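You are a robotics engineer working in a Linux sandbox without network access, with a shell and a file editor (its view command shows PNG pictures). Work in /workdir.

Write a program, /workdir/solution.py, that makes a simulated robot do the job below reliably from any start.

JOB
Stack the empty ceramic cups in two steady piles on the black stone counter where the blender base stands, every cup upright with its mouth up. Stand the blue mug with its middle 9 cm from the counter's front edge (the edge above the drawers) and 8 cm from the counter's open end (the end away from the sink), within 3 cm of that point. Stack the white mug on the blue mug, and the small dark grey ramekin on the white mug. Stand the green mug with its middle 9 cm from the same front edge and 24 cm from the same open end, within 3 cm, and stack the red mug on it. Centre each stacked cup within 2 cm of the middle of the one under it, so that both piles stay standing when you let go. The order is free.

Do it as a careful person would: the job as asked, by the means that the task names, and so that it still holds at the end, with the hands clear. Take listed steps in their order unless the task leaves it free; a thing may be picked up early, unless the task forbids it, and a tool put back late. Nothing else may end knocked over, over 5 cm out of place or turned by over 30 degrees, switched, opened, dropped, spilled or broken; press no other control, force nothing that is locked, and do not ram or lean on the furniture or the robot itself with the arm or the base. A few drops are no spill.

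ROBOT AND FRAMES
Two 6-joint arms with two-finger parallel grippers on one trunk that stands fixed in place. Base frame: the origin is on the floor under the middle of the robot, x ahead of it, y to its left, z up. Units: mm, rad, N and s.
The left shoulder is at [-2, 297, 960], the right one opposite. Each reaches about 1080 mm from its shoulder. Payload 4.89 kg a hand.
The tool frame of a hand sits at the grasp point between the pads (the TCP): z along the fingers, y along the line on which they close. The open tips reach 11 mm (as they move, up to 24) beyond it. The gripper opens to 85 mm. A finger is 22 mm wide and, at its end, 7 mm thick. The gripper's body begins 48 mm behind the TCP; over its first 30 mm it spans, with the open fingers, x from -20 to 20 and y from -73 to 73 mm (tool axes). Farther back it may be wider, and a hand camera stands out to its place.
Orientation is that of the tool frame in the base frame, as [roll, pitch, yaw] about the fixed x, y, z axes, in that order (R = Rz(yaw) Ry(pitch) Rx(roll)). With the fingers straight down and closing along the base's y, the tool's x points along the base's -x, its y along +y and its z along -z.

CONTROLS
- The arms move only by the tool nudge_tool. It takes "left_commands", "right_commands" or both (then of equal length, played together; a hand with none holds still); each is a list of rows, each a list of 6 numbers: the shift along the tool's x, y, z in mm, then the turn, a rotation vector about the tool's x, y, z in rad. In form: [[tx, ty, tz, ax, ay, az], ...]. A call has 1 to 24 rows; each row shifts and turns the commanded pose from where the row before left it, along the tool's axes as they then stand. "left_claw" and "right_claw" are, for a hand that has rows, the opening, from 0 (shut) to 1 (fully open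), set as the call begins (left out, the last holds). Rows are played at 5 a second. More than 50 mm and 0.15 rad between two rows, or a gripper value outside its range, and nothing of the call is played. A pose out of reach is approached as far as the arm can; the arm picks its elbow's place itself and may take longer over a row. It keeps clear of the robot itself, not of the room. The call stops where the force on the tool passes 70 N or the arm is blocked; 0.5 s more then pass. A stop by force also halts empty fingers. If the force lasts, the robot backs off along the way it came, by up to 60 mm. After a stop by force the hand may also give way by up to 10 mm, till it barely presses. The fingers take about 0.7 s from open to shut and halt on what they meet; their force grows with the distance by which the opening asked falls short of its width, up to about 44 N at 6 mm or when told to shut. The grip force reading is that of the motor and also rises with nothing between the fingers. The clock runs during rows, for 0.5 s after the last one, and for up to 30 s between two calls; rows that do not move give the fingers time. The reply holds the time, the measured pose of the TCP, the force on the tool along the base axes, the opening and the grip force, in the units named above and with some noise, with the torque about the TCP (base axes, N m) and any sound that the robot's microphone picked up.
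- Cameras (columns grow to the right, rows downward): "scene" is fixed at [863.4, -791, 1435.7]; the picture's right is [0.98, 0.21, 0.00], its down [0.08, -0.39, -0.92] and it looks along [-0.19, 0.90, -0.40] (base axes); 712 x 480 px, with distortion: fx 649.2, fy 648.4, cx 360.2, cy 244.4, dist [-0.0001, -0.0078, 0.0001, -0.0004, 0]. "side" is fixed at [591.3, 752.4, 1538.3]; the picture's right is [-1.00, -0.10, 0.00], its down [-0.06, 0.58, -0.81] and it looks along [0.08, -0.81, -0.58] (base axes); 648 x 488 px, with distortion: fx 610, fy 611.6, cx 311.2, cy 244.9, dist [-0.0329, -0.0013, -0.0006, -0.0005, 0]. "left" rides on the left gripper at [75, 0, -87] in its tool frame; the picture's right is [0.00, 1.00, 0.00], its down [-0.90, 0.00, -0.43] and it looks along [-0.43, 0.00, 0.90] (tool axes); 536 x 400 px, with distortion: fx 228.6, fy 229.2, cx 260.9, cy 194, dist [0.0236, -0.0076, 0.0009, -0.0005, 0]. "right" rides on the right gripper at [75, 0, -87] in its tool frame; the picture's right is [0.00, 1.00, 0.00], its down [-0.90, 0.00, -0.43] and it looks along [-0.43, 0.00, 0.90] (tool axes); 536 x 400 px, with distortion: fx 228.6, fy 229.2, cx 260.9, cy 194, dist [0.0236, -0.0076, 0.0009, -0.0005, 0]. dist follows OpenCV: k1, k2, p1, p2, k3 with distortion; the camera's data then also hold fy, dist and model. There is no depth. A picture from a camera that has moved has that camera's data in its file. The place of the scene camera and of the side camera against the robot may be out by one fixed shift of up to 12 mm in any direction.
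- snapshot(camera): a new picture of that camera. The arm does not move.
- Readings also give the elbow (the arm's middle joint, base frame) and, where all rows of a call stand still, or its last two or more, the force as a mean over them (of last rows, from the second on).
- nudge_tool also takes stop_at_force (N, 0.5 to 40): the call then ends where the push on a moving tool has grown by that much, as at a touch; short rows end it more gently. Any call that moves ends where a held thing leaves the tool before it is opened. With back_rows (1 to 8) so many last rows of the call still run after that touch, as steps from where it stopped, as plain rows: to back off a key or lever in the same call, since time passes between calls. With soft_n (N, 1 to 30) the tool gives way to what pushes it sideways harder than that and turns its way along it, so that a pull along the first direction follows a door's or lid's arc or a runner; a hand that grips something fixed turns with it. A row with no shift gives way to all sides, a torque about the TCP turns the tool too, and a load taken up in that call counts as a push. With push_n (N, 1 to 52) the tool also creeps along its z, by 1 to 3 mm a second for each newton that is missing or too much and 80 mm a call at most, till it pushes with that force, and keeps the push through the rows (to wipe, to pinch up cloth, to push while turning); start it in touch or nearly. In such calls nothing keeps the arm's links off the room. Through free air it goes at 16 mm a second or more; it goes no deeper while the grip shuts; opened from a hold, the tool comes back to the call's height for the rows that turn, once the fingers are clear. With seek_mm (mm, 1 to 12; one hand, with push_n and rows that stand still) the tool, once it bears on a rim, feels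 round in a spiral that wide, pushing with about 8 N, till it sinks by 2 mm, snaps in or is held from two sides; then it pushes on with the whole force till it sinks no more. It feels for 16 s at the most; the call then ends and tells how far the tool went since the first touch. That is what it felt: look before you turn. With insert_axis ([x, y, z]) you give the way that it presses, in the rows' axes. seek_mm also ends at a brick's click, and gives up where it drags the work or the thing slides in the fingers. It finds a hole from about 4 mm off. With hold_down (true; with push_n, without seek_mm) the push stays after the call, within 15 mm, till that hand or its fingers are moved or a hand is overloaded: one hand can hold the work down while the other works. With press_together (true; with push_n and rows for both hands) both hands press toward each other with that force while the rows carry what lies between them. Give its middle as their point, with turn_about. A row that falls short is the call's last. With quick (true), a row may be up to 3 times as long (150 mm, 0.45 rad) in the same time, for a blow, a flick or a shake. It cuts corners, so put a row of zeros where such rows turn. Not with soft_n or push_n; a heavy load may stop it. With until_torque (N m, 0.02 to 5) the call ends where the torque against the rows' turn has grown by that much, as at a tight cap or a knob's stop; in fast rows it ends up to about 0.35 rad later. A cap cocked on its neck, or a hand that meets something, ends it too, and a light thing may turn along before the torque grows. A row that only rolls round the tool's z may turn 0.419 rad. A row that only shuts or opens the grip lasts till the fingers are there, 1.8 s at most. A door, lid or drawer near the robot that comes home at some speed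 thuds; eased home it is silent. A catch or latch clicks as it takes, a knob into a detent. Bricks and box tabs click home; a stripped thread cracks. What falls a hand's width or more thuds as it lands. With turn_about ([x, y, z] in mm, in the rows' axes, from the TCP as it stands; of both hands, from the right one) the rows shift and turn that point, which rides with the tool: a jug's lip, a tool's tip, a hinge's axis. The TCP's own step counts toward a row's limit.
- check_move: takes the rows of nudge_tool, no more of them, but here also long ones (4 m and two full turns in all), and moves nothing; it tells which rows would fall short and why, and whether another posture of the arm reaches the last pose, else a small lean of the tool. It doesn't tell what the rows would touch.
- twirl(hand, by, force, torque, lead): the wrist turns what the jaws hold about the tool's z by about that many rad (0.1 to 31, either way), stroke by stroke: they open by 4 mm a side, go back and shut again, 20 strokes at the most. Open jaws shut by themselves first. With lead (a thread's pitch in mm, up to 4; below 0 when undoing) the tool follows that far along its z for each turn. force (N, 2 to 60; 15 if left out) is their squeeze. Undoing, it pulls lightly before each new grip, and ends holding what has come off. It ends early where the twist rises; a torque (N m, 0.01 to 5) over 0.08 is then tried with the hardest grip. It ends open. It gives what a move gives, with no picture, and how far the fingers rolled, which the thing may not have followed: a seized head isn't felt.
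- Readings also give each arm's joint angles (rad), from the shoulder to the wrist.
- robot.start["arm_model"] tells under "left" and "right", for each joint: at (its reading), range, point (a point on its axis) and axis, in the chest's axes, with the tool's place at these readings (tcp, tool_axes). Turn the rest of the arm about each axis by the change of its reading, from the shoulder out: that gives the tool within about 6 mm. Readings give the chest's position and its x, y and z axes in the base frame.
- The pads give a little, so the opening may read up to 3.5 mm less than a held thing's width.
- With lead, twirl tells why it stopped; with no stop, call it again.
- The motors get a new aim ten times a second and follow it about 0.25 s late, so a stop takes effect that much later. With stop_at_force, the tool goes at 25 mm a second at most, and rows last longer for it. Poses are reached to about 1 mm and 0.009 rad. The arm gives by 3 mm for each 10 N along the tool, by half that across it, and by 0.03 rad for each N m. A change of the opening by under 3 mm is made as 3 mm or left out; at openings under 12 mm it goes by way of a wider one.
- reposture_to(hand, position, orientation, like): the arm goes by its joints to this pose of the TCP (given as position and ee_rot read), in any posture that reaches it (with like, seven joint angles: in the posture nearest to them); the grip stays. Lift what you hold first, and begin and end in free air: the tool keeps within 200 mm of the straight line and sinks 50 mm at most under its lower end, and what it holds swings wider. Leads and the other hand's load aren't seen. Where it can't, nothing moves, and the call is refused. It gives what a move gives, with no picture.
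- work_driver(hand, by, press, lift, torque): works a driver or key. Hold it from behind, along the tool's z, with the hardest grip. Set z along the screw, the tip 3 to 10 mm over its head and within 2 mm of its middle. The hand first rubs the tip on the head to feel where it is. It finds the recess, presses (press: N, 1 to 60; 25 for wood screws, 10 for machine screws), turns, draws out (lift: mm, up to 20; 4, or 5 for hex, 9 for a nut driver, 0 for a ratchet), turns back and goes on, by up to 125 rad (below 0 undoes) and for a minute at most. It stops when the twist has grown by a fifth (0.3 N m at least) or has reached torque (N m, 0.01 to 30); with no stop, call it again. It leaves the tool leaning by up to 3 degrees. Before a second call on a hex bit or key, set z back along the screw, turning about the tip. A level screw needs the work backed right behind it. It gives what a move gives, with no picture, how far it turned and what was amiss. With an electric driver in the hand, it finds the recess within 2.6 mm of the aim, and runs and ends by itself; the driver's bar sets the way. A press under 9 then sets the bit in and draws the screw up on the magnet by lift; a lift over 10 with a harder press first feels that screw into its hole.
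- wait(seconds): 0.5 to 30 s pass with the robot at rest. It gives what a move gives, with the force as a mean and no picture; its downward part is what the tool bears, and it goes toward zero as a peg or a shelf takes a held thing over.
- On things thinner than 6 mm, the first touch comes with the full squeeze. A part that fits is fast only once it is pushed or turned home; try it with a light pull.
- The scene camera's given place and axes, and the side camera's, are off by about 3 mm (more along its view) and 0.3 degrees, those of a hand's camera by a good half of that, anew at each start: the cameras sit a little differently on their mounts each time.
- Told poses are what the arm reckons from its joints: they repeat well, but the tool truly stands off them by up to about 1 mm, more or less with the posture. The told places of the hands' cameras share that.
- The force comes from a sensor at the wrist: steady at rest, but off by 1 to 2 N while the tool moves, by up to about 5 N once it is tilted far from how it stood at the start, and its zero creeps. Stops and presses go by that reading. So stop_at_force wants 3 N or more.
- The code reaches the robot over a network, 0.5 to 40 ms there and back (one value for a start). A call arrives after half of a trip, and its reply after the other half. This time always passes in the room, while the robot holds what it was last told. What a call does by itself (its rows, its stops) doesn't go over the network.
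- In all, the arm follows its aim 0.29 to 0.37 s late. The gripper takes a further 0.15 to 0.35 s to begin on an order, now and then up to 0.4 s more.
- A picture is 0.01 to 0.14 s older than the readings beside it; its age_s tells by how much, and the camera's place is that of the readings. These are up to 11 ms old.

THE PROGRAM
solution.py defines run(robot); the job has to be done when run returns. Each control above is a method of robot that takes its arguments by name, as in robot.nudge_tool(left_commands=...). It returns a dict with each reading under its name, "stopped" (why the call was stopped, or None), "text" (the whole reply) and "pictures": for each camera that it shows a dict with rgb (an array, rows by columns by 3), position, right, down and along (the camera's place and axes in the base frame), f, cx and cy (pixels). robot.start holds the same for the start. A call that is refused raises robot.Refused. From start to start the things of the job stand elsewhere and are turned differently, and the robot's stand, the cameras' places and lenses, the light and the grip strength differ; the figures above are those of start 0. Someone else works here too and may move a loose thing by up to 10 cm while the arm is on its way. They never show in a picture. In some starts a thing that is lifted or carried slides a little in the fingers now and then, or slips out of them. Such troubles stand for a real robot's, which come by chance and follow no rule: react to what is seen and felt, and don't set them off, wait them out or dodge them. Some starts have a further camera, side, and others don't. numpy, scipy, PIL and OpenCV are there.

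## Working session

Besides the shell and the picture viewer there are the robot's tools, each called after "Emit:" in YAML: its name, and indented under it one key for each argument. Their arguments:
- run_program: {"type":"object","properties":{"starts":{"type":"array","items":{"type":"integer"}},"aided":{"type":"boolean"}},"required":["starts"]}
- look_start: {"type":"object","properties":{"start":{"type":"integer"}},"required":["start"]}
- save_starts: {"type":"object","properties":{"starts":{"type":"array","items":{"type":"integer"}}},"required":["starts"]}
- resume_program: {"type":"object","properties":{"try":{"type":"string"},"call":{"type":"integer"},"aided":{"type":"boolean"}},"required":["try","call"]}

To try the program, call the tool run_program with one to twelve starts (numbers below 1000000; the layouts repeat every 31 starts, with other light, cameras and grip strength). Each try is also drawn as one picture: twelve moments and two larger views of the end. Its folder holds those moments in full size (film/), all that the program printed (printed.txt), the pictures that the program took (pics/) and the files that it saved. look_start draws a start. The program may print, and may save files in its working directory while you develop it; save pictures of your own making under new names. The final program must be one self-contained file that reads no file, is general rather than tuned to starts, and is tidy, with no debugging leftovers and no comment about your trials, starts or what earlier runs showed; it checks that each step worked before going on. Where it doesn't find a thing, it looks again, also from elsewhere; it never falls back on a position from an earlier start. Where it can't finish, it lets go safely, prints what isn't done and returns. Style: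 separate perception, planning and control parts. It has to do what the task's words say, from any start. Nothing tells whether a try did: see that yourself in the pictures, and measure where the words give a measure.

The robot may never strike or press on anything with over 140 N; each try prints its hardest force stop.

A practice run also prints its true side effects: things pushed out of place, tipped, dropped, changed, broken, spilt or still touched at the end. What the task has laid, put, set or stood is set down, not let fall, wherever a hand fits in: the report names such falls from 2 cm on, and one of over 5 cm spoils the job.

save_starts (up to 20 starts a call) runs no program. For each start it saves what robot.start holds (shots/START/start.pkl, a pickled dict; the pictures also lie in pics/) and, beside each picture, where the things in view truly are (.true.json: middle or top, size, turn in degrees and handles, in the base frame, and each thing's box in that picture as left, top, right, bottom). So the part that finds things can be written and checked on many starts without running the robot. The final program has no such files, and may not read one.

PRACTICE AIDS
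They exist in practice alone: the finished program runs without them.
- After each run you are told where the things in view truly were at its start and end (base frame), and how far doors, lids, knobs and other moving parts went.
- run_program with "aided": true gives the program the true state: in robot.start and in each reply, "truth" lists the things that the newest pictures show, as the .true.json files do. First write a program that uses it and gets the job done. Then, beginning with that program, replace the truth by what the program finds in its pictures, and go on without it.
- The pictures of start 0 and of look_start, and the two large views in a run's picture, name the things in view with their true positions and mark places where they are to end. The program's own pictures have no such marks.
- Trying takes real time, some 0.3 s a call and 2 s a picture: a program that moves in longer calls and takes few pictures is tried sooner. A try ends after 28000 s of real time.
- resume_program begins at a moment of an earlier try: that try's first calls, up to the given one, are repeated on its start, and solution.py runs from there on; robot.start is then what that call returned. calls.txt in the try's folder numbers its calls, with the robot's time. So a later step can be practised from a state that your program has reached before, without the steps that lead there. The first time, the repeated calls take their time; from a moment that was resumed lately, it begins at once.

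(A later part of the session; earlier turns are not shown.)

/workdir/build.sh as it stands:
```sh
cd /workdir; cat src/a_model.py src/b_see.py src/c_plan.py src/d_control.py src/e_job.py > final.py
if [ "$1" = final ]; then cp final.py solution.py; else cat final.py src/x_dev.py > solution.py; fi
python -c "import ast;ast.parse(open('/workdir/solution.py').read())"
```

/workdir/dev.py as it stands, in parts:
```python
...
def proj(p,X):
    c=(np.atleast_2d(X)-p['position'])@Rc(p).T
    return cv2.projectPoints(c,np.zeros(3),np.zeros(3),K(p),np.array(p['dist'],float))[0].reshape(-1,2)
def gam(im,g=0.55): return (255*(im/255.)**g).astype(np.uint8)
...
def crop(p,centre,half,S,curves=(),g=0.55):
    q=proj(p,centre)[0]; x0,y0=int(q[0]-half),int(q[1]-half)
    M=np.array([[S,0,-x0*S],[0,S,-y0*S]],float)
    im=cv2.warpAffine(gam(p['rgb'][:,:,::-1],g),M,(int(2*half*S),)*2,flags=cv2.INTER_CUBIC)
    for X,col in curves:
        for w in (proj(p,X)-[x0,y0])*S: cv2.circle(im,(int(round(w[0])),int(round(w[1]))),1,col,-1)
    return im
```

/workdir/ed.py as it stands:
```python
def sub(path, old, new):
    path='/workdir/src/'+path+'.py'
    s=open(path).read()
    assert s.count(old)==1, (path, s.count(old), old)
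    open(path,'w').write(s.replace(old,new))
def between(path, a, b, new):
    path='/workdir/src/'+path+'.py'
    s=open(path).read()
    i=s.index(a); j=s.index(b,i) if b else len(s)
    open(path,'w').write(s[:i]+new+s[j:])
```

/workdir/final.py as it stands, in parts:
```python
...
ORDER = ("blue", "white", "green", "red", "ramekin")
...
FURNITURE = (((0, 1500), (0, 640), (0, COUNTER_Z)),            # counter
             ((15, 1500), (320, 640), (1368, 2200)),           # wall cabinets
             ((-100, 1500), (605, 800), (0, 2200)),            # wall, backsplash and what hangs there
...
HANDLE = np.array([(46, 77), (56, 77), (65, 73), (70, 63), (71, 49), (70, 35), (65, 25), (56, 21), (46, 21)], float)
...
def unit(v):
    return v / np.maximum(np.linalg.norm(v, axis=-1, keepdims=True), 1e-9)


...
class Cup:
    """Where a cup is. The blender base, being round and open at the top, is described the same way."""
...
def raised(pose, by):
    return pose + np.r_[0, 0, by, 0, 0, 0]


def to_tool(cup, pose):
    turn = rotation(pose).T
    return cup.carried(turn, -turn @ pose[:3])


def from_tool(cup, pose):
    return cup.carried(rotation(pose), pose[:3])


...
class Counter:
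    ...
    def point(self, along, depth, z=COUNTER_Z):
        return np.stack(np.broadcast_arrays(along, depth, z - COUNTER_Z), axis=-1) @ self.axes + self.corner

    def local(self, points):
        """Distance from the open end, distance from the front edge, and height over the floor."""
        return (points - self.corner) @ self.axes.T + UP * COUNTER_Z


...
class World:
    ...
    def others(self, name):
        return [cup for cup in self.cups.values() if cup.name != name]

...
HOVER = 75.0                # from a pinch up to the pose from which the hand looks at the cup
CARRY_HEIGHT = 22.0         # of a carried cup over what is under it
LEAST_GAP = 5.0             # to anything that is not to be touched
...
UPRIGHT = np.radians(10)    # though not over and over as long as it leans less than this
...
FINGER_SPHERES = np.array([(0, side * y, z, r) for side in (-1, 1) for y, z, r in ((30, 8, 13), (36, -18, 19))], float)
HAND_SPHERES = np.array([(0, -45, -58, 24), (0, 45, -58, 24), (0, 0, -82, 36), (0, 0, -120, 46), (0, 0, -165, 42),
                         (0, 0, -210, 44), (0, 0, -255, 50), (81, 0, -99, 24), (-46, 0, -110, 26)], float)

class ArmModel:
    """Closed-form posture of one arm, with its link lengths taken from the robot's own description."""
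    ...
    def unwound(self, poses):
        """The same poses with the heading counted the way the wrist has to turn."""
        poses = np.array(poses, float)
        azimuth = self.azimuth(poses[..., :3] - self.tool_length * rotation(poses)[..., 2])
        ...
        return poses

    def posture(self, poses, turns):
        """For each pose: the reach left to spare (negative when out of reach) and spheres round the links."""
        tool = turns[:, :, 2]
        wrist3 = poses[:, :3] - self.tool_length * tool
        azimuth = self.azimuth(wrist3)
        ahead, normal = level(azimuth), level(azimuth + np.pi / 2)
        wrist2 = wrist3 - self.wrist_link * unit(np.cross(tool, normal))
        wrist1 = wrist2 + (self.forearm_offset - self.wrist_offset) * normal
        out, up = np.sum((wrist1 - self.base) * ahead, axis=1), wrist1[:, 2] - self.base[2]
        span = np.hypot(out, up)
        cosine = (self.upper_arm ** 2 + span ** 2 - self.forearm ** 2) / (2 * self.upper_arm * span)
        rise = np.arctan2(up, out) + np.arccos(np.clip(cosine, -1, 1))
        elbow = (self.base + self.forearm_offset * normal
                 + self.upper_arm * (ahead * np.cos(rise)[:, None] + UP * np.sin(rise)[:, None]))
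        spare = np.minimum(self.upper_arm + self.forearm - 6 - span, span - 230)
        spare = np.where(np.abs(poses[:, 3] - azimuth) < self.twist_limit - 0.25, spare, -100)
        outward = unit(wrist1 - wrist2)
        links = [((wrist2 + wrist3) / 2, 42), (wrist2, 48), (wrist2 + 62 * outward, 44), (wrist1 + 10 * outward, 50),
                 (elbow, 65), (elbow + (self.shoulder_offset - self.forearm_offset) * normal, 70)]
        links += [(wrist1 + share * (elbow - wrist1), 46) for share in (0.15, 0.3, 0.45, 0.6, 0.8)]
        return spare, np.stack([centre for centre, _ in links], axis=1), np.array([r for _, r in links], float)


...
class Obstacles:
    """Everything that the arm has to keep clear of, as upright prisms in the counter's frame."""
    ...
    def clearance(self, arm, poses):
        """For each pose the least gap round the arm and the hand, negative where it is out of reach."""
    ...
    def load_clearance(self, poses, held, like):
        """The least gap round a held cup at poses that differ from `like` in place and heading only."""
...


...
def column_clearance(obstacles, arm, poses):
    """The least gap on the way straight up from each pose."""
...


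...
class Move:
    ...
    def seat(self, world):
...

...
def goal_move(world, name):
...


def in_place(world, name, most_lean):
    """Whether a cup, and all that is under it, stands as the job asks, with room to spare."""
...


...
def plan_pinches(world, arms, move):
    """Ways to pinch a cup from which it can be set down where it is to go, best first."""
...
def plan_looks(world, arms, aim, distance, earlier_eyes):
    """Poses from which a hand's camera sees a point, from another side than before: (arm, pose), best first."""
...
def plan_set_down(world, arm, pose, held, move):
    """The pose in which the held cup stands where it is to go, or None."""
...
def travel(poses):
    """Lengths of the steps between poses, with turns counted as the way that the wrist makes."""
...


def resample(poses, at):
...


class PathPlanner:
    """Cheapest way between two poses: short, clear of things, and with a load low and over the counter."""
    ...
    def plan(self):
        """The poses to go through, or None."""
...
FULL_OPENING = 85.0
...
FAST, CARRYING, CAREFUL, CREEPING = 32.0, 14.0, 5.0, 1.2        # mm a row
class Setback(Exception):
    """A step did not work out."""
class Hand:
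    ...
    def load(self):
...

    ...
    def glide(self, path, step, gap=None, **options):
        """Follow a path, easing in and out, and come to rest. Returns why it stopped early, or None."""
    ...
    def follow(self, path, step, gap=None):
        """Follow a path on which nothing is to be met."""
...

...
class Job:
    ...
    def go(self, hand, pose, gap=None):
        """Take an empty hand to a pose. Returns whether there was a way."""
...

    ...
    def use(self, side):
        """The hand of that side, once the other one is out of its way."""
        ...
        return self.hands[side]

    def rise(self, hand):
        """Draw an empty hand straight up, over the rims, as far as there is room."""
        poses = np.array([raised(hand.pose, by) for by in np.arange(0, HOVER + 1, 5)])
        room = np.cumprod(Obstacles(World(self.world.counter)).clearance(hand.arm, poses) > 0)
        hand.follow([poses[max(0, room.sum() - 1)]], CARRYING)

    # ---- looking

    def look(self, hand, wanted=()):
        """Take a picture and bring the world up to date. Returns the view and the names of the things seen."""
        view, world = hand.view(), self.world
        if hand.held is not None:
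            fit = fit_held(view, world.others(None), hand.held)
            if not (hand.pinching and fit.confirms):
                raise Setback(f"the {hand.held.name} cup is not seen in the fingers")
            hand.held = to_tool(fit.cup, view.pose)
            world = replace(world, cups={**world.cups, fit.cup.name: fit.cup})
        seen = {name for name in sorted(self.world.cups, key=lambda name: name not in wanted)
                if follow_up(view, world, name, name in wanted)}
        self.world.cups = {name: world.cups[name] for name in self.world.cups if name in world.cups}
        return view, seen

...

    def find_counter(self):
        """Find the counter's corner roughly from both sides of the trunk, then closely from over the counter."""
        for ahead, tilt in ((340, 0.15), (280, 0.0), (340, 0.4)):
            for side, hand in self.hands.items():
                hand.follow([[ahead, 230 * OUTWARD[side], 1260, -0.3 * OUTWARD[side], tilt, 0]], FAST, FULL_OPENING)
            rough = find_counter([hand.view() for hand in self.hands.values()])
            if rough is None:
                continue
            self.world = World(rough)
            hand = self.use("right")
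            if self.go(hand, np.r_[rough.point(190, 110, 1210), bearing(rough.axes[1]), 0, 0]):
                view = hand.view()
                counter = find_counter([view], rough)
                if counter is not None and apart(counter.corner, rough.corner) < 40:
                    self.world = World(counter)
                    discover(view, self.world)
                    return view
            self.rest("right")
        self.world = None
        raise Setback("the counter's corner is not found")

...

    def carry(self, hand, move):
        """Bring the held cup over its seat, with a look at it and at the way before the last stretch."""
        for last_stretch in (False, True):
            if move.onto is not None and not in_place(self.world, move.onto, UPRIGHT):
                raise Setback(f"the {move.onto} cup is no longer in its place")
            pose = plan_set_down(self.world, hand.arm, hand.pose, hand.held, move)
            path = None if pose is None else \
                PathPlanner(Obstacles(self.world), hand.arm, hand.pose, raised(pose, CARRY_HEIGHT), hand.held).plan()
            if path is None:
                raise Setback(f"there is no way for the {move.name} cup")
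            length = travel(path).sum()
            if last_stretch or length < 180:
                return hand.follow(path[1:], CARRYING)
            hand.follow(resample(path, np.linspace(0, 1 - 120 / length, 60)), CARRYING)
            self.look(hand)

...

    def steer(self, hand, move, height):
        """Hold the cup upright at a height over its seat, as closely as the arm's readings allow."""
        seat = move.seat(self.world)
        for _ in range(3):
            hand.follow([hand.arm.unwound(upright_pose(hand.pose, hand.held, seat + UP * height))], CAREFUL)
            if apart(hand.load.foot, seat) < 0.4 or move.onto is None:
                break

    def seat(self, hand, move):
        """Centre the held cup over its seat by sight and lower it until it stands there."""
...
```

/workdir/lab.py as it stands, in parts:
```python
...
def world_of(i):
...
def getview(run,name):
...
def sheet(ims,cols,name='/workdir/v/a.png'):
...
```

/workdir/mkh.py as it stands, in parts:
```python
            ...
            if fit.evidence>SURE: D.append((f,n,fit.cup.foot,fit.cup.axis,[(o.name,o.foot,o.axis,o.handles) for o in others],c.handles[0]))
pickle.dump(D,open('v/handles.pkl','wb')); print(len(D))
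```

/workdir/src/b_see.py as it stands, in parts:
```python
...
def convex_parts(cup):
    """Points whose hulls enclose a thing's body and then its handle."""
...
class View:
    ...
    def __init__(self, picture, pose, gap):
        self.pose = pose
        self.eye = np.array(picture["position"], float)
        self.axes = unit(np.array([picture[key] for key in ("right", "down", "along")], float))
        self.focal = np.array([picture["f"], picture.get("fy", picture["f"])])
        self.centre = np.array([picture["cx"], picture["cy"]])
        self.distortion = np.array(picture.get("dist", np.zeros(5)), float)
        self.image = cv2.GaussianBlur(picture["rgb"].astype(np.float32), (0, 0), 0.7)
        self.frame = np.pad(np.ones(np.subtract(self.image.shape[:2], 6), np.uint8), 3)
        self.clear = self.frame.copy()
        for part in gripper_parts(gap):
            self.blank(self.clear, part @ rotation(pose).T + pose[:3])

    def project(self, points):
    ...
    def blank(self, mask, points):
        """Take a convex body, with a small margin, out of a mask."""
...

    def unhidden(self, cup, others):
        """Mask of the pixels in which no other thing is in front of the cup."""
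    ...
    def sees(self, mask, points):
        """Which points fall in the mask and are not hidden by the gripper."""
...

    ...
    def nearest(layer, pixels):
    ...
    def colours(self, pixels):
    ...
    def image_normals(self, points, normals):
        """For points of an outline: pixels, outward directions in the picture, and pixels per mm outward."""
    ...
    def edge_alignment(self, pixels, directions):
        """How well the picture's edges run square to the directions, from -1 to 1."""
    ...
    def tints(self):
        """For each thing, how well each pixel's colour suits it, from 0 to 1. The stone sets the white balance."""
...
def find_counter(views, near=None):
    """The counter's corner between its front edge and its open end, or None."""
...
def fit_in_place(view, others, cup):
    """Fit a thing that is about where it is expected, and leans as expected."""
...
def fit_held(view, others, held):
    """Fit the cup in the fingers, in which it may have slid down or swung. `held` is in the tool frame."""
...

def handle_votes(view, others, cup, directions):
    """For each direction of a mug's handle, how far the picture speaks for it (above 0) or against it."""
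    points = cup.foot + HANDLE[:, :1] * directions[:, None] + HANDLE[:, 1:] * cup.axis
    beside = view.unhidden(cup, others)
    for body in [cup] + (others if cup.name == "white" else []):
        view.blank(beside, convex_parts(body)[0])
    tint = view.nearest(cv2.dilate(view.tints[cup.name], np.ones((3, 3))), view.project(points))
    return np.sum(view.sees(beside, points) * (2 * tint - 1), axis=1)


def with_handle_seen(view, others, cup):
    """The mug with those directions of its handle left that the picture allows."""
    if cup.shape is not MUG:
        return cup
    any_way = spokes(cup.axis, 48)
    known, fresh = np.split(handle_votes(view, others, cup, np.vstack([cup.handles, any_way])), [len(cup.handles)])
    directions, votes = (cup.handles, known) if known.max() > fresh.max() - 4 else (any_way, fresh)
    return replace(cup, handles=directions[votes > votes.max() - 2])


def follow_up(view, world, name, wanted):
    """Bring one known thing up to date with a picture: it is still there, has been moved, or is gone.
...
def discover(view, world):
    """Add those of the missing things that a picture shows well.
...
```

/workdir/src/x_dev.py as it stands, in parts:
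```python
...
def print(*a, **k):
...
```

View /workdir/v/a.png

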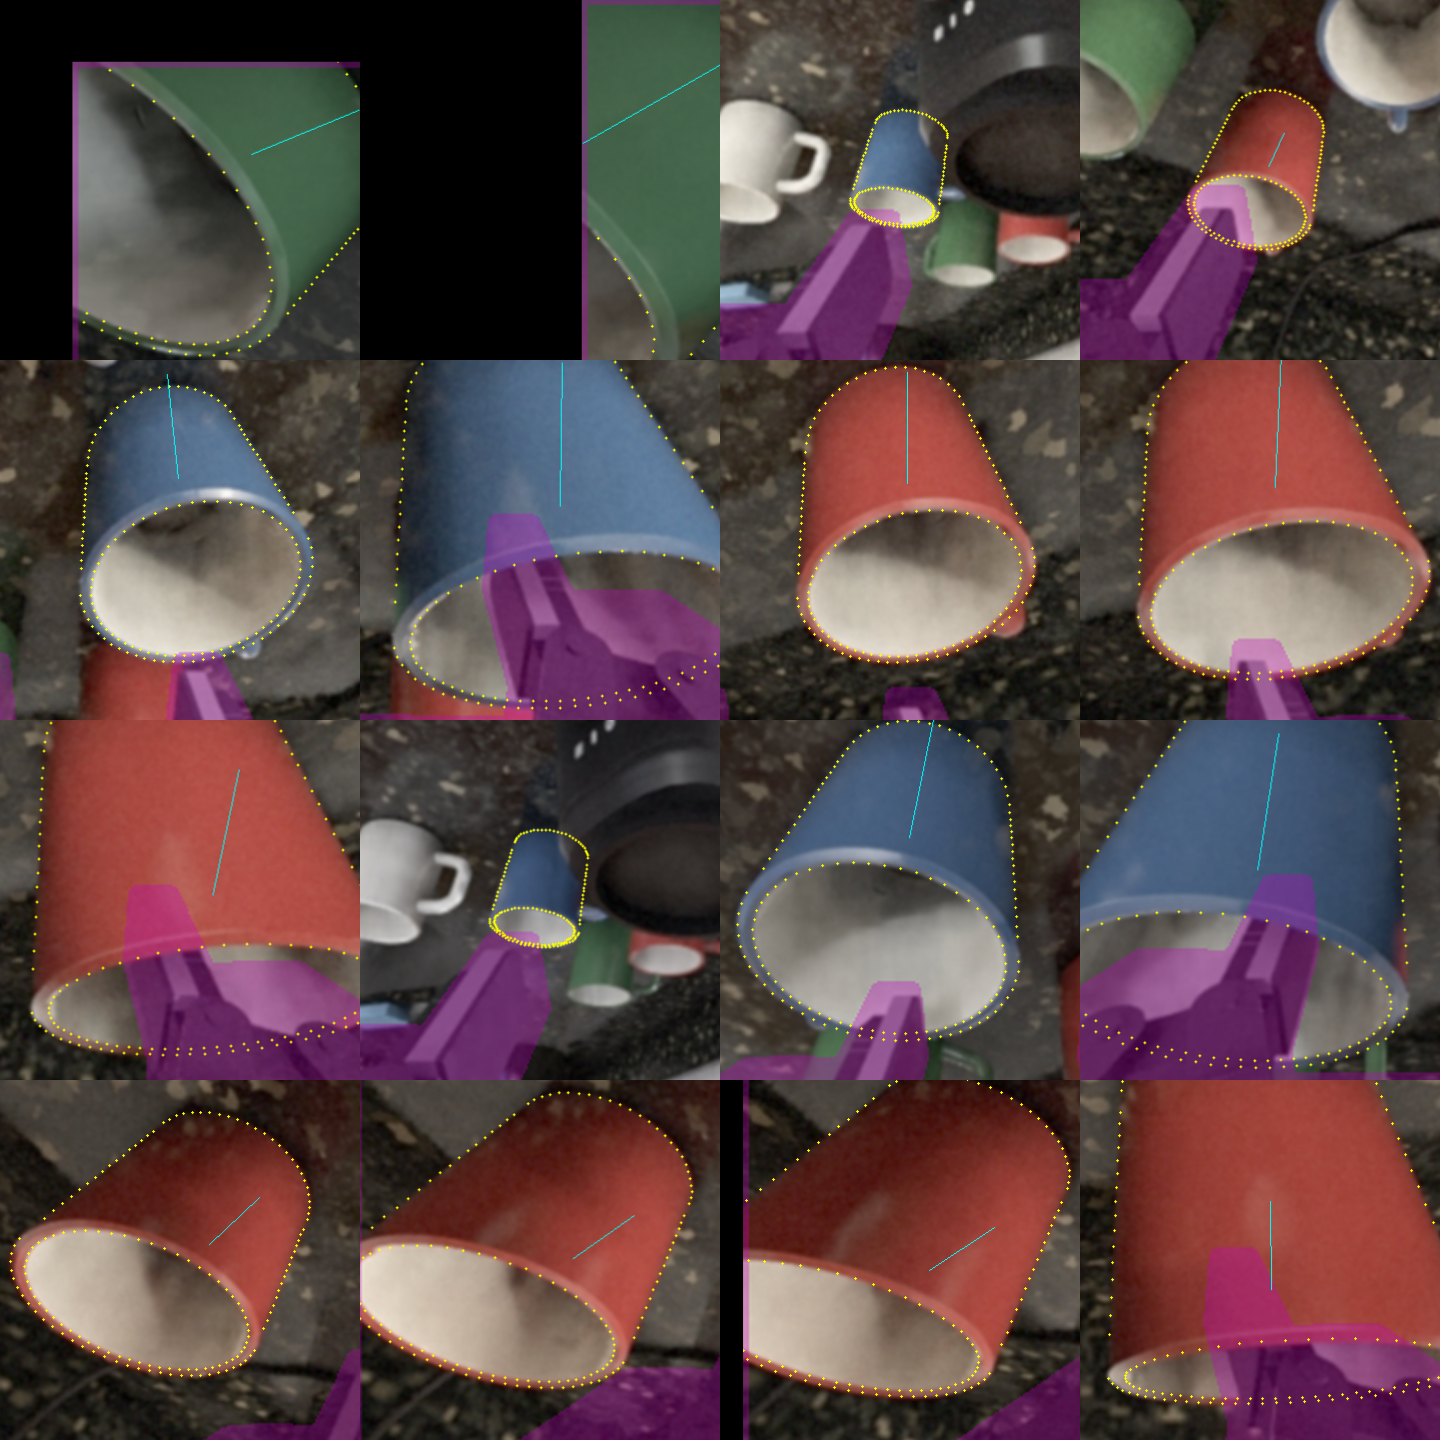

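```bash
cd /workdir && cat > t12.py <<'EOF'
exec(open('lab.py').read())
D=pickle.load(open('v/handles.pkl','rb')); cache={}; F=[]
TANG=unit(np.gradient(HANDLE,axis=0))
for f,n,foot,axis,oth,h in D:
    if f not in cache: cache={f:getview(f.split('/')[1],os.path.basename(f)[:-4])}
    view=cache[f]; others=[Cup(*o) for o in oth]; cup=Cup(n,foot,axis); directions=cup.handles
    points = cup.foot + HANDLE[:, :1] * directions[:, None] + HANDLE[:, 1:] * cup.axis
    tang = TANG[:, :1] * directions[:, None] + TANG[:, 1:] * cup.axis
    across = unit(np.cross(tang, points-view.eye))
    beside = view.unhidden(cup, others)
    for body in [cup] + (others if cup.name == "white" else []): view.blank(beside, convex_parts(body)[0])
    tint = view.nearest(cv2.dilate(view.tints[cup.name], np.ones((3, 3))), view.project(points))
    col=lambda P: np.log(view.colours(view.project(P))+6)
    R={}
    for w in (11,14):
        R[w]=([np.linalg.norm(col(points+s*w*across)-col(points),axis=2) for s in (-1,1)],[view.sees(beside,points+s*w*across) for s in (-1,1)])
    E=[]
    for s in (-1,1):
        px,dr,_=view.image_normals(points+s*6*across,s*across); E.append(view.edge_alignment(px,dr))
    F.append(dict(f=f,n=n,true=np.degrees(np.arccos(np.clip(directions@h,-1,1))),tint=tint,sees=view.sees(beside,points),R=R,E=np.array(E),dist=np.linalg.norm(cup.rim-view.eye),any=view.sees(view.unhidden(cup,others),points)))
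pickle.dump(F,open('v/hf.pkl','wb'))
EOF
python t12.py; cat > t13.py <<'EOF'
import pickle,numpy as np
F=pickle.load(open('v/hf.pkl','rb'))
ramp=lambda v,a,b:np.clip((v-a)/(b-a),0,1)
def ev(name,fn,m=2,show=False):
    bad=[];ok=0;reset=0
    for d in F:
        v=fn(d); keep=v>v.max()-m
        if d['true'][keep].min()>12: bad.append((d['f'][5:-4],d['n'],round(d['dist']),round(float(v.max()),1),round(float(v[d['true']<8].max()),1)))
        elif d['true'][keep].max()<35: ok+=1
        reset+=v[d['true']<8].max()<v.max()-4
    print(name,'bad',len(bad),'resolved',ok,'reset',reset)
    if show:
        for b in bad: print('   ',*b)
ev('old',lambda d:(d['sees']*(2*d['tint']-1)).sum(1))
for w in (11,14):
  for lo,hi in ((.2,.5),(.3,.6),(.4,.8),(.5,1.)):
    def c(d):
        C,S=map(np.array,d['R'][w]); return ramp((C*S).sum(0)/np.maximum(S.sum(0),1),lo,hi)
    ev(f'ridge {w} {lo}',lambda d:(d['sees']*(2*d['tint']*c(d)-1)).sum(1))
    ev(f'ridge-neutral {w} {lo}',lambda d:(d['sees']*(d['tint']*(1+c(d))-1)).sum(1))
for lo,hi in ((0,.3),(.1,.4),(.2,.5)):
    ev(f'edge {lo}',lambda d:(d['sees']*(2*d['tint']*ramp(d['E'].mean(0),lo,hi)-1)).sum(1))
    ev(f'edge-neutral {lo}',lambda d:(d['sees']*(d['tint']*(1+ramp(d['E'].mean(0),lo,hi))-1)).sum(1))
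    ev(f'edge-any {lo}',lambda d:(d['any']*d['tint']*ramp(d['E'].mean(0),lo,hi)-d['sees']*(1-d['tint'])).sum(1))
EOF
python t13.py
```

```text
old bad 36 resolved 144 reset 7
ridge 11 0.2 bad 15 resolved 134 reset 4
ridge-neutral 11 0.2 bad 22 resolved 140 reset 4
ridge 11 0.3 bad 13 resolved 131 reset 3
ridge-neutral 11 0.3 bad 15 resolved 138 reset 4
ridge 11 0.4 bad 17 resolved 127 reset 6
ridge-neutral 11 0.4 bad 12 resolved 127 reset 3
ridge 11 0.5 bad 19 resolved 113 reset 5
ridge-neutral 11 0.5 bad 12 resolved 122 reset 4
ridge 14 0.2 bad 25 resolved 137 reset 4
ridge-neutral 14 0.2 bad 26 resolved 140 reset 3
ridge 14 0.3 bad 19 resolved 127 reset 4
ridge-neutral 14 0.3 bad 22 resolved 134 reset 4
ridge 14 0.4 bad 16 resolved 120 reset 3
ridge-neutral 14 0.4 bad 15 resolved 129 reset 3
ridge 14 0.5 bad 15 resolved 111 reset 5
ridge-neutral 14 0.5 bad 12 resolved 128 reset 4
edge 0 bad 6 resolved 125 reset 5
edge-neutral 0 bad 8 resolved 134 reset 3
edge-any 0 bad 144 resolved 116 reset 62
edge 0.1 bad 10 resolved 98 reset 5
edge-neutral 0.1 bad 7 resolved 123 reset 3
edge-any 0.1 bad 125 resolved 116 reset 31
edge 0.2 bad 18 resolved 79 reset 9
edge-neutral 0.2 bad 7 resolved 112 reset 3
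edge-any 0.2 bad 79 resolved 120 reset 11
```

```bash
cd /workdir && cat >> t13.py <<'EOF'
print()
ev(f'edge-neutral 0',lambda d:(d['sees']*(d['tint']*(1+ramp(d['E'].mean(0),0,.3))-1)).sum(1),show=True)
ev(f'edge-neutral 0.1',lambda d:(d['sees']*(d['tint']*(1+ramp(d['E'].mean(0),0.1,.4))-1)).sum(1),show=True)
ev(f'edge 0',lambda d:(d['sees']*(2*d['tint']*ramp(d['E'].mean(0),0,.3)-1)).sum(1),show=True)
ev(f'edge-min 0',lambda d:(d['sees']*(d['tint']*(1+ramp(d['E'].min(0),-0.1,.2))-1)).sum(1),show=True)
ev(f'edge-neutral 0 m2.5',lambda d:(d['sees']*(d['tint']*(1+ramp(d['E'].mean(0),0,.3))-1)).sum(1),m=2.5,show=True)
EOF
python t13.py | sed -n '/^$/,$p'
```

```text
edge-neutral 0 bad 8 resolved 134 reset 3
    007_start1/v004 blue 460 0.0 -4.6
    007_start2/v004 blue 456 0.0 -4.3
    008_start3/v004 blue 455 0.0 -4.3
    008_start4/v007 white 296 2.1 0.0
    008_start4/v008 white 285 2.5 0.0
    008_start5/v004 blue 457 0.0 -4.0
    008_start5/v004 green 587 0.0 -2.5
    008_start9/v006 blue 453 0.0 -3.9
edge-neutral 0.1 bad 7 resolved 123 reset 3
    007_start1/v004 blue 460 0.0 -4.9
    007_start2/v004 blue 456 0.0 -4.3
    008_start3/v004 blue 455 0.0 -4.3
    008_start4/v008 white 285 2.0 0.0
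    008_start5/v004 blue 457 0.0 -4.0
    008_start5/v004 green 587 0.0 -2.7
    008_start9/v006 blue 453 0.0 -3.9
edge 0 bad 6 resolved 125 reset 5
    007_start1/v004 blue 460 0.0 -5.0
    007_start2/v004 blue 456 0.0 -5.0
    008_start3/v004 blue 455 0.0 -5.0
    008_start5/v004 blue 457 0.0 -5.0
    008_start5/v004 green 587 0.0 -2.6
    008_start9/v006 blue 453 0.0 -5.0
edge-min 0 bad 7 resolved 120 reset 3
    007_start1/v004 blue 460 0.0 -4.8
    007_start2/v004 blue 456 0.0 -4.3
    008_start3/v004 blue 455 0.0 -4.3
    008_start4/v008 white 285 2.0 0.0
    008_start5/v004 blue 457 0.0 -4.0
    008_start5/v004 green 587 0.0 -2.4
    008_start9/v006 blue 453 0.0 -3.9
edge-neutral 0 m2.5 bad 5 resolved 120 reset 3
    007_start1/v004 blue 460 0.0 -4.6
    007_start2/v004 blue 456 0.0 -4.3
    008_start3/v004 blue 455 0.0 -4.3
    008_start5/v004 blue 457 0.0 -4.0
    008_start9/v006 blue 453 0.0 -3.9
```

```bash
cd /workdir && python - <<'EOF'
from ed import *
between('b_see','def handle_votes','def with_handle_seen','''def handle_votes(view, others, cup, directions):
    """For each direction of a mug's handle, how far the picture speaks for it (above 0) or against it.

    The polished stone mirrors the mug's colour, so the handle's two edges have to show as well."""
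    offsets, tangents = (line[:, :1] * directions[:, None] + line[:, 1:] * cup.axis
                         for line in (HANDLE, np.gradient(HANDLE, axis=0)))
    points = cup.foot + offsets
    across = unit(np.cross(tangents, points - view.eye))
    edges = np.mean([view.edge_alignment(*view.image_normals(points + 6 * way, way)[:2])
                     for way in (across, -across)], axis=0)
    beside = view.unhidden(cup, others)
    for body in [cup] + (others if cup.name == "white" else []):
        view.blank(beside, convex_parts(body)[0])
    tint = view.nearest(cv2.dilate(view.tints[cup.name], np.ones((3, 3))), view.project(points))
    return np.sum(view.sees(beside, points) * (tint * (1 + ramp(edges, 0.0, 0.3)) - 1), axis=1)


''')
sub('b_see','votes > votes.max() - 2]','votes > votes.max() - 2.5]')
sub('a_model','((15, 1500), (320, 640), (1368, 2200)), ','((15, 1500), (305, 640), (1366, 2200)), ')
sub('c_plan','''np.array([(0, -45, -58, 24), (0, 45, -58, 24), (0, 0, -82, 36), (0, 0, -120, 46), (0, 0, -165, 42),
                         (0, 0, -210, 44), (0, 0, -255, 50),''','''np.array([(0, -46, -62, 28), (0, 46, -62, 28), (0, 0, -82, 36), (0, 0, -120, 46), (0, 0, -165, 42),
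                         (0, 0, -210, 44), (0, 0, -258, 58),''')
sub('c_plan','''        links = [((wrist2 + wrist3) / 2, 42), (wrist2, 48), (wrist2 + 62 * outward, 44), (wrist1 + 10 * outward, 50),
                 (elbow, 65), (elbow + (self.shoulder_offset - self.forearm_offset) * normal, 70)]
''','''        links = [((wrist2 + wrist3) / 2, 44), (wrist2 + 16 * unit(wrist2 - wrist3), 58), (wrist2 + 62 * outward, 44),
                 (wrist1 + 16 * outward, 58), (elbow, 70),
                 (elbow + (self.shoulder_offset - self.forearm_offset) * normal, 75)]
''')
between('e_job','    def rise(self, hand):','    # ---- looking','''    def rise(self, hand):
        """Draw an empty hand straight up, over the rims, as far as there is room under the wall cabinets."""
        poses = np.array([raised(hand.pose, by) for by in np.arange(0, HOVER + 1, 5)])
        gaps = Obstacles(World(self.world.counter)).clearance(hand.arm, poses)
        room = np.cumprod(gaps >= min(LEAST_GAP, gaps[0]))
        hand.glide([poses[room.sum() - 1]], CARRYING)

''')
between('e_job','    def look(self, hand, wanted=()):','    def find_counter(self):','''    def look(self, hand, wanted=(), searching=False):
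        """Take a picture and bring the world up to date. Returns the view and the names of the things seen."""
        view, world = hand.view(), self.world
        if searching:
            discover(view, world)
        if hand.held is not None:
            fit = fit_held(view, world.others(None), hand.held)
            if not (hand.pinching and fit.confirms):
                raise Setback(f"the {hand.held.name} cup is not seen in the fingers")
            hand.held = to_tool(fit.cup, view.pose)
            world = replace(world, cups={**world.cups, fit.cup.name: fit.cup})
        seen = {name for name in sorted(self.world.cups, key=lambda name: name not in wanted)
                if follow_up(view, world, name, name in wanted)}
        self.world.cups = {name: world.cups[name] for name in self.world.cups if name in world.cups}
        return view, seen

    def look_at(self, aim, distance, earlier, wanted=()):
        """Look at a point, from another side than in the earlier views, and add the new view to these."""
        for side, pose in plan_looks(self.world, self.arms, aim, distance, [view.eye for view in earlier])[:8]:
            hand = self.use(side)
            if self.go(hand, pose, FULL_OPENING):
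                view, seen = self.look(hand, wanted, searching=True)
                earlier.append(view)
                return seen
        raise Setback("no place to look from can be reached")

''')
between('e_job','    def carry(self, hand, move):','    def steer(self','''    def check_seat(self, move):
        if move.onto is not None and not in_place(self.world, move.onto, UPRIGHT):
            raise Setback(f"the {move.onto} cup is no longer in its place")

    def carry(self, hand, move):
        """Bring the held cup over its seat, with a look at it and at the way before the last stretch."""
        for last_stretch in (False, True):
            self.check_seat(move)
            pose = plan_set_down(self.world, hand.arm, hand.pose, hand.held, move)
            path = None if pose is None else \\
                PathPlanner(Obstacles(self.world), hand.arm, hand.pose, raised(pose, CARRY_HEIGHT), hand.held).plan()
            if path is None:
                raise Setback(f"there is no way for the {move.name} cup")
            length = travel(path).sum()
            if last_stretch or length < 180:
                return hand.follow(path[1:], CARRYING)
            hand.follow(resample(path, np.linspace(0, 1 - 120 / length, 60)), CARRYING)
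            self.look(hand, [move.onto])

    def seat_offset(self, hand, move):
        """Look at the held cup and at its seat. Returns how far its foot is from the seat."""
        view, _ = self.look(hand)
        self.check_seat(move)
        if move.onto is not None:
            fit = fit_in_place(view, self.world.others(move.onto) + [hand.load], self.world.cups[move.onto])
            if fit.confirms:
                self.world.cups[move.onto] = fit.cup
            elif fit.on_edges < 0.45:
                raise Setback(f"the {move.onto} cup is not seen under the {move.name} cup")
        return hand.load.foot - move.seat(self.world)

''')
EOF
sh build.sh; python t11.py | tail -8
cat > t14.py <<'EOF'
# offline feasibility over the saved layouts
exec(open('lab.py').read())
for i in range(20):
    S=load(i); arms={s:ArmModel(S,s) for s in ('left','right')}; W=world_of(i); out=[]
    for n in ORDER:
        m=goal_move(W,n); P=plan_pinches(W,arms,m)
        if not P: out.append(f'{n} NONE'); continue
        p=P[0]; pose=arms[p.side].unwound(p.pose(W.cups[n])); g=column_clearance(Obstacles(W,open_cup=n),arms[p.side],pose[None])[0]
        held=to_tool(W.cups.pop(n),pose); d=plan_set_down(W,arms[p.side],pose,held,m)
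        path=PathPlanner(Obstacles(W),arms[p.side],raised(pose,24),raised(d,22),held)
        pa=path.plan(); gp=path.gaps(resample(pa,np.linspace(0,1,80)))[0].min() if pa is not None else np.nan
        W.cups[n]=from_tool(held,d)
        out.append(f'{n[:3]} {len(P):3} {p.side[0]} t{np.degrees(p.tilt):2.0f} g{g:3.0f}/{gp:3.0f} d{np.degrees(d[3]-pose[3]):4.0f}')
    print(f'{i:2}',' | '.join(out))
EOF
python t14.py
```

```text
runs/007_start1/v004.pkl blue 38 22 460
runs/007_start2/v004.pkl blue 38 22 456
runs/008_start3/v004.pkl blue 38 23 455
runs/008_start5/v004.pkl blue 38 22 457
runs/008_start9/v006.pkl blue 38 23 453
5 463 {'white': (67, np.float64(0.54)), 'blue': (82, np.float64(0.39)), 'green': (155, np.float64(0.3)), 'red': (159, np.float64(0.06))}
 0 blu 185 r t20 g 29/ 25 d -30 | whi 323 r t20 g 29/ 22 d  -0 | gre  58 r t28 g 28/ 43 d  50 | red  67 r t35 g 28/ 22 d  -0 | ram  90 l t20 g 17/ 22 d   0
 1 blu 184 r t20 g 29/ 24 d   0 | whi 383 r t20 g 29/ 22 d  -0 | gre  44 l t35 g 20/ 40 d 120 | red 103 r t35 g 28/ 22 d  -0 | ram 102 l t20 g 17/ 22 d  -0
 2 blu 181 r t20 g 29/ 26 d   0 | whi 383 r t20 g 29/ 22 d   0 | gre  78 r t28 g 28/ 37 d   0 | red 118 r t35 g 28/ 22 d  -0 | ram  88 l t20 g 17/ 22 d  -0
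 3 blu 244 r t20 g 29/ 28 d   0 | whi 401 r t20 g 29/ 22 d   0 | gre  68 r t28 g 17/ 43 d 160 | red  78 r t35 g 26/ 22 d  -5 | ram 105 l t20 g 17/ 22 d   0
 4 blu 160 r t12 g 20/ 28 d -90 | whi 301 r t20 g 29/ 22 d  -0 | gre  39 r t28 g 27/ 33 d  75 | red  48 r t35 g 28/ 22 d  -0 | ram 115 l t20 g 17/ 18 d  -0
 5 blu 228 r t20 g 29/ 32 d   0 | whi 325 r t20 g 29/ 22 d   0 | gre  89 r t28 g 28/ 57 d  15 | red  68 r t35 g 28/ 22 d  -0 | ram  92 l t20 g 17/ 22 d   0
 6 blu 180 r t20 g 29/ 30 d   0 | whi 402 r t20 g 29/ 22 d  -0 | gre 128 r t28 g 28/ 40 d  55 | red  98 r t35 g 28/ 22 d  -0 | ram 114 l t20 g 17/ 13 d   0
 7 blu 200 l t20 g 28/ 24 d 105 | whi 389 r t20 g 29/ 22 d   0 | gre  51 r t28 g 28/ 34 d   0 | red  56 r t35 g 28/ 22 d  -0 | ram  91 l t20 g 17/ 22 d  -0
 8 blu 225 r t20 g 21/ 34 d-100 | whi 404 r t20 g 29/ 22 d   0 | gre 104 r t28 g 25/ 31 d 110 | red  90 r t35 g 28/ 22 d   0 | ram  84 l t20 g 17/ 22 d  -0
 9 blu 137 r t20 g 29/ 27 d  -0 | whi 339 r t20 g 29/ 22 d   0 | gre  16 r t35 g 24/ 21 d -10 | red  53 r t35 g 28/ 22 d  -0 | ram 126 l t20 g 17/ 22 d   0
10 blu 209 r t12 g 24/ 22 d 145 | whi 407 r t20 g 29/ 22 d   0 | gre  49 r t28 g 28/ 30 d   0 | red  82 r t35 g 28/ 22 d   0 | ram 108 l t20 g 17/  9 d  -0
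11 blu 208 r t20 g 28/ 19 d -10 | whi 359 r t20 g 29/ 22 d  -0 | gre  83 r t28 g 28/ 33 d   0 | red 101 r t35 g 28/ 22 d  -0 | ram  92 l t20 g 17/ 22 d  -0
12 blu 208 r t20 g 29/ 21 d  85 | whi 381 r t20 g 29/ 22 d  -0 | gre  91 r t28 g 28/ 44 d   0 | red  89 r t35 g 28/ 22 d   0 | ram 129 l t20 g 17/ 22 d  -0
13 blu 254 r t20 g 24/ 32 d 165 | whi 380 r t20 g 29/ 22 d   0 | gre 107 r t28 g 28/ 37 d  -0 | red 130 r t35 g 28/ 22 d  -0 | ram 112 l t20 g 17/  6 d   0
14 blu 190 l t20 g 27/ 23 d  85 | whi 389 r t20 g 29/ 22 d  -0 | gre  91 r t28 g 28/ 34 d  -0 | red  90 r t35 g 28/ 22 d  -0 | ram  93 l t20 g 17/ 22 d  -0
15 blu 254 r t20 g 29/ 24 d   0 | whi 403 r t20 g 29/ 22 d  -0 | gre  89 r t28 g 28/ 40 d   0 | red 108 r t35 g 28/ 22 d  -0 | ram 130 l t20 g 17/ 22 d  -0
16 blu 172 r t20 g 24/ 26 d 150 | whi 326 r t20 g 29/ 22 d   0 | gre  20 r t35 g 28/ 32 d  -0 | red  59 r t35 g 28/ 22 d  -0 | ram 111 l t20 g 17/ 10 d  -0
17 blu 187 r t20 g 29/ 26 d   0 | whi 388 r t20 g 29/ 22 d  -0 | gre  62 r t28 g 16/ 28 d 160 | red 117 r t28 g 24/ 22 d  -5 | ram 127 l t20 g 17/ 21 d  -0
18 blu 216 r t20 g 21/ 17 d 180 | whi 383 r t20 g 29/ 22 d   0 | gre  69 r t28 g 17/ 36 d 140 | red 107 r t35 g 28/ 22 d  -5 | ram 111 l t20 g 17/ 22 d  -0
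19 blu 161 r t20 g 29/ 16 d   0 | whi 375 r t20 g 29/ 22 d   0 | gre  51 r t28 g 28/ 33 d   0 | red  48 l t35 g 28/ 22 d   0 | ram 113 l t20 g 17/ 20 d  -0
```

```bash
cd /workdir && cat > t15.py <<'EOF'
exec(open('lab.py').read())
for i in (13,10,16,6,2):
    S=load(i); arms={s:ArmModel(S,s) for s in ('left','right')}; W=world_of(i); out=[]
    for n in ORDER:
        m=goal_move(W,n); P=plan_pinches(W,arms,m)
        p=P[0]; pose=arms[p.side].unwound(p.pose(W.cups[n]))
        held=to_tool(W.cups.pop(n),pose); d=plan_set_down(W,arms[p.side],pose,held,m)
        if n=='ramekin':
            O=Obstacles(W); path=PathPlanner(O,arms[p.side],raised(pose,24),raised(d,22),held)
            pa=path.plan(); print(i,len(pa)); R=resample(pa,np.linspace(0,1,16))
            lg,mid=O.load_clearance(R,held,path.goal)
            print(np.c_[W.counter.local(mid),np.degrees(R[:,3]),O.clearance(arms[p.side],R),Obstacles(World(W.counter)).clearance(arms[p.side],R),lg].round().astype(int).T)
        W.cups[n]=from_tool(held,d)
EOF
python t15.py
```

```text
13 11
[[  35   95  162  229  294  342  371  392  398  392  358  319  262  202  141   80]
 [ 556  535  535  527  512  465  405  341  284  233  199  175  165  142  116   90]
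 [ 956  956  956  956  956  956  956  956  983 1024 1072 1117 1150 1161 1149 1137]
 [   0    0    0    0    0    0    0    0    0    0    0    0    0    0    0    0]
 [  35   41   29   32   35   39   41   41   49   43   41   35   40   59   52   39]
 [  35   41   41   41   41   41   41   41   69   71   42   35   40   59   81  115]
 [   6   27   27   35   50   97  132  132  134  126   78   33   34   45   34   22]]
10 10
[[  68  126  188  248  300  327  355  375  366  356  327  286  233  181  131   80]
 [ 553  535  535  523  499  444  389  335  289  242  210  196  183  157  124   90]
 [ 956  956  956  956  956  956  956  963 1003 1042 1086 1125 1153 1160 1149 1137]
 [  10   10   10   10   10   10   10   10   10   10   10   10   10   10   10   10]
 [  41   26   27   31   36   39   41   47   61   36   40   35   46   61   51   39]
 [  41   41   41   41   41   41   41   49   87   57   40   35   46   69  101  141]
 [   9   27   27   39   63  114  110  115  101   99   65   34   39   45   33   22]]
16 11
[[  49  100  161  220  280  326  350  347  335  323  306  263  218  168  119   80]
 [ 552  535  535  529  517  480  426  375  326  278  231  207  190  160  129   90]
 [ 955  955  955  955  955  955  955  979 1013 1048 1075 1103 1138 1153 1163 1138]
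 [   0    0    0    0    0    0    0    0    0    0    0    0    0    0    0    0]
 [  38   41   29   31   32   35   40   64   57   33   34   32   36   54   66   39]
 [  38   41   41   41   41   41   41   64   57   45   34   32   36   63  100  142]
 [  10   27   27   33   45   82  123   98   74   66   72   28   30   41   48   22]]
6 9
[[  51  105  168  230  292  320  348  376  368  358  332  283  233  183  131   80]
 [ 549  535  535  527  514  459  402  346  299  251  216  200  183  158  124   90]
 [ 956  956  956  956  956  956  956  956  994 1035 1077 1112 1147 1160 1149 1138]
 [  10   10   10   10   10   10   10   10   10   10   10   10   10   10   10   10]
 [  41   30   25   32   38   37   41   41   61   37   35   27   37   59   51   39]
 [  41   41   41   41   41   41   41   41   80   58   35   27   37   59   89  126]
 [  13   27   27   35   48  103  110  118  103   98   73   35   33   45   33   22]]
2 10
[[  76  146  216  284  341  391  417  439  441  424  386  341  285  215  147   80]
 [ 494  502  510  503  465  415  351  285  227  180  148  125  111  111  103   90]
 [ 955  955  955  955  955  955  955  955  994 1039 1088 1136 1165 1165 1155 1138]
 [  10   10   10   10   10   10   10   10   10   10   10   10   10   10   10   10]
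 [  41   41   37   37   33   39   41   41   56   31   42   46   58   61   58   39]
 [  41   41   37   41   41   41   41   41   79   61   42   46   58   61   90  141]
 [  64   60   52   59   97  147  159  175  160  122   74   32   50   50   40   22]]
```

```bash
cd /workdir && cat > t10.py <<'EOF'
exec(open('lab.py').read())
ims=[]
for i in (6,13):
  S=load(i); T=world_of(i)
  for cam in ('scene','side'):
    P=S['pictures'][cam]; C=T.counter
    curves=[(C.point(np.arange(150,351,5),v,z),col) for v,z,col in ((500,914,(0,255,0)),(550,914,(0,255,255)),(600,914,(255,255,0)))]+[(C.point(u,np.arange(450,601,5),914),(255,0,255)) for u in (200,250,300)]
    ims.append(crop(P,C.point(240,540,1000),110,3,curves,g=0.5))
sheet(ims,2)
EOF
python t10.py
```

```text
(no output)
```

View /workdir/v/a.png

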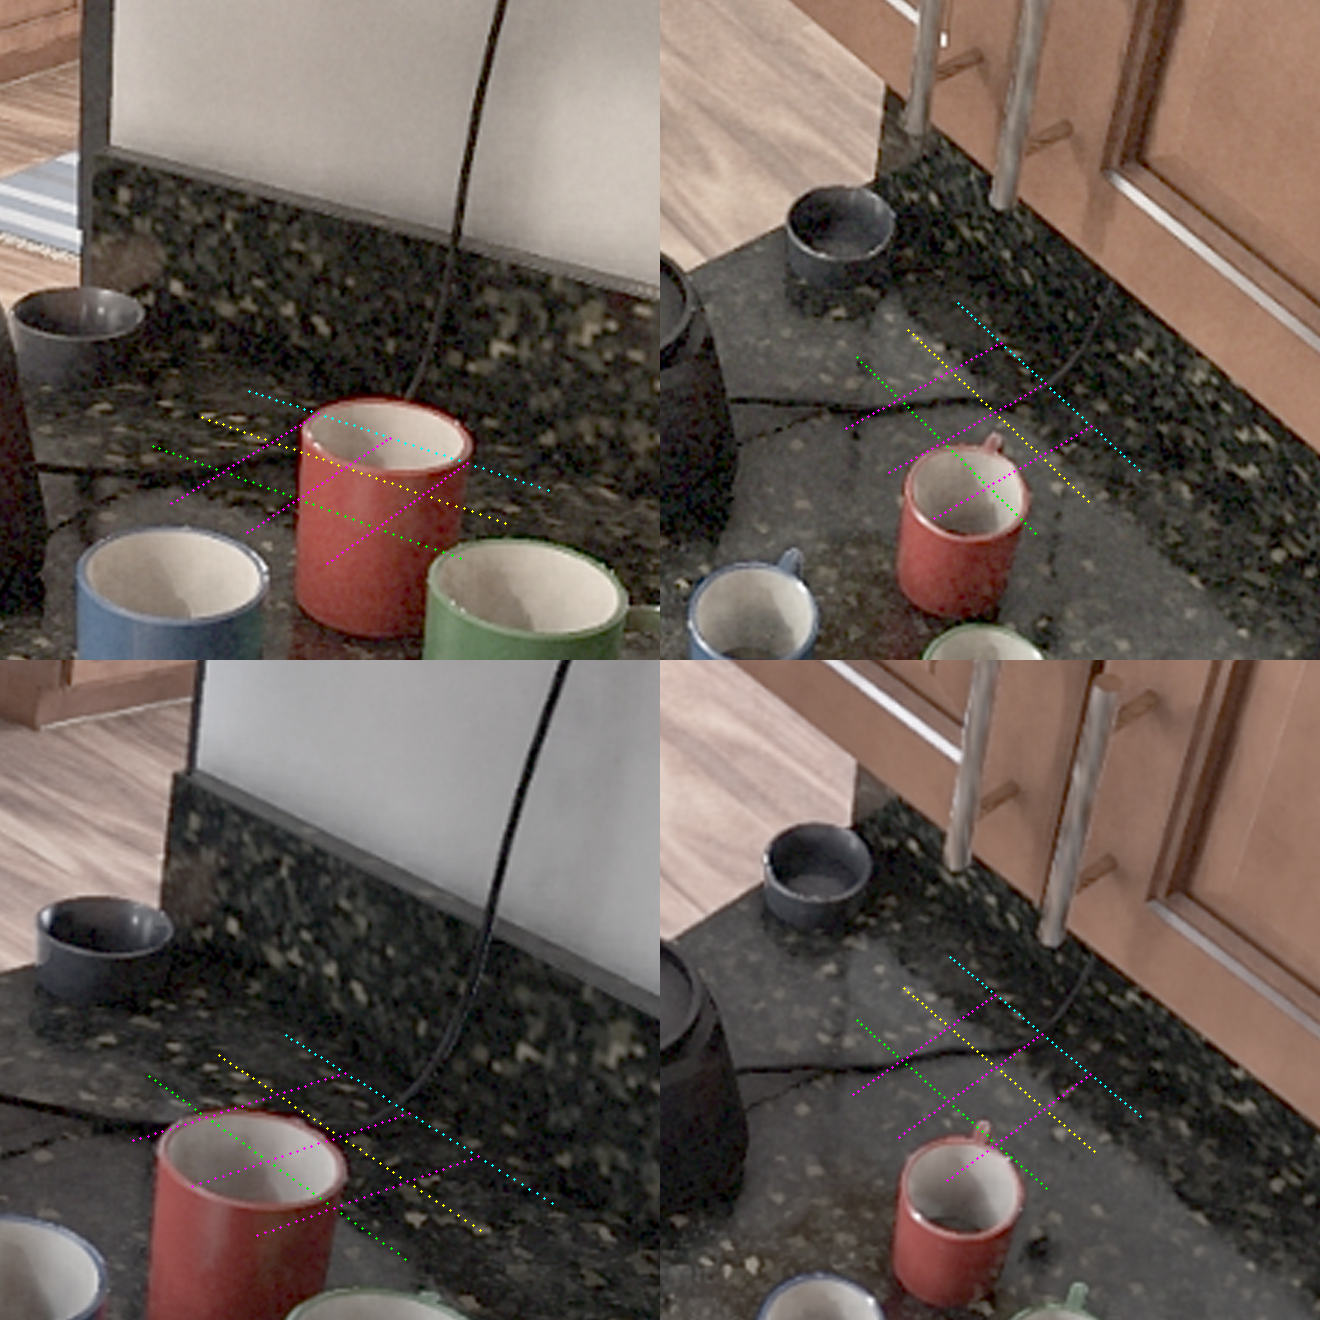

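```bash
cd /workdir && cat > t10.py <<'EOF'
exec(open('lab.py').read())
ims=[]
for i in range(12):
    S=load(i); T=world_of(i); P=S['pictures']['side']; print(i,T.counter.local(np.array(P['position'])))
    im=gam(P['rgb'][:,:,::-1],.7).copy(); C=T.counter
    for v,z,col in ((305,1366,(0,255,0)),(270,1420,(0,255,255))):
        for q in proj(P,C.point(np.arange(0,500,20),v,z)): cv2.circle(im,tuple(q.astype(int)),1,col,-1)
    cv2.putText(im,str(i),(5,20),0,.7,(255,255,255),2); ims.append(cv2.resize(im,(480,360)))
sheet(ims,3)
EOF
python t10.py
```

```text
0 [-363.67  699.82 1538.3 ]
1 [ 762.33 -552.89 1854.9 ]
2 [ 765.16  -18.74 1780.9 ]
3 [ 701.03   -0.85 1841.6 ]
4 [ 715.03 -448.59 1981.3 ]
5 [ 935.5  -454.67 1870.7 ]
6 [ 879.   -191.84 2015.1 ]
7 [-532.95  246.71 1587.3 ]
8 [ 608.18 -628.26 1912.3 ]
9 [ 686.88  -66.47 1848.7 ]
10 [ 926.31 -286.1  2002.4 ]
11 [-498.09  403.62 1640.7 ]
```

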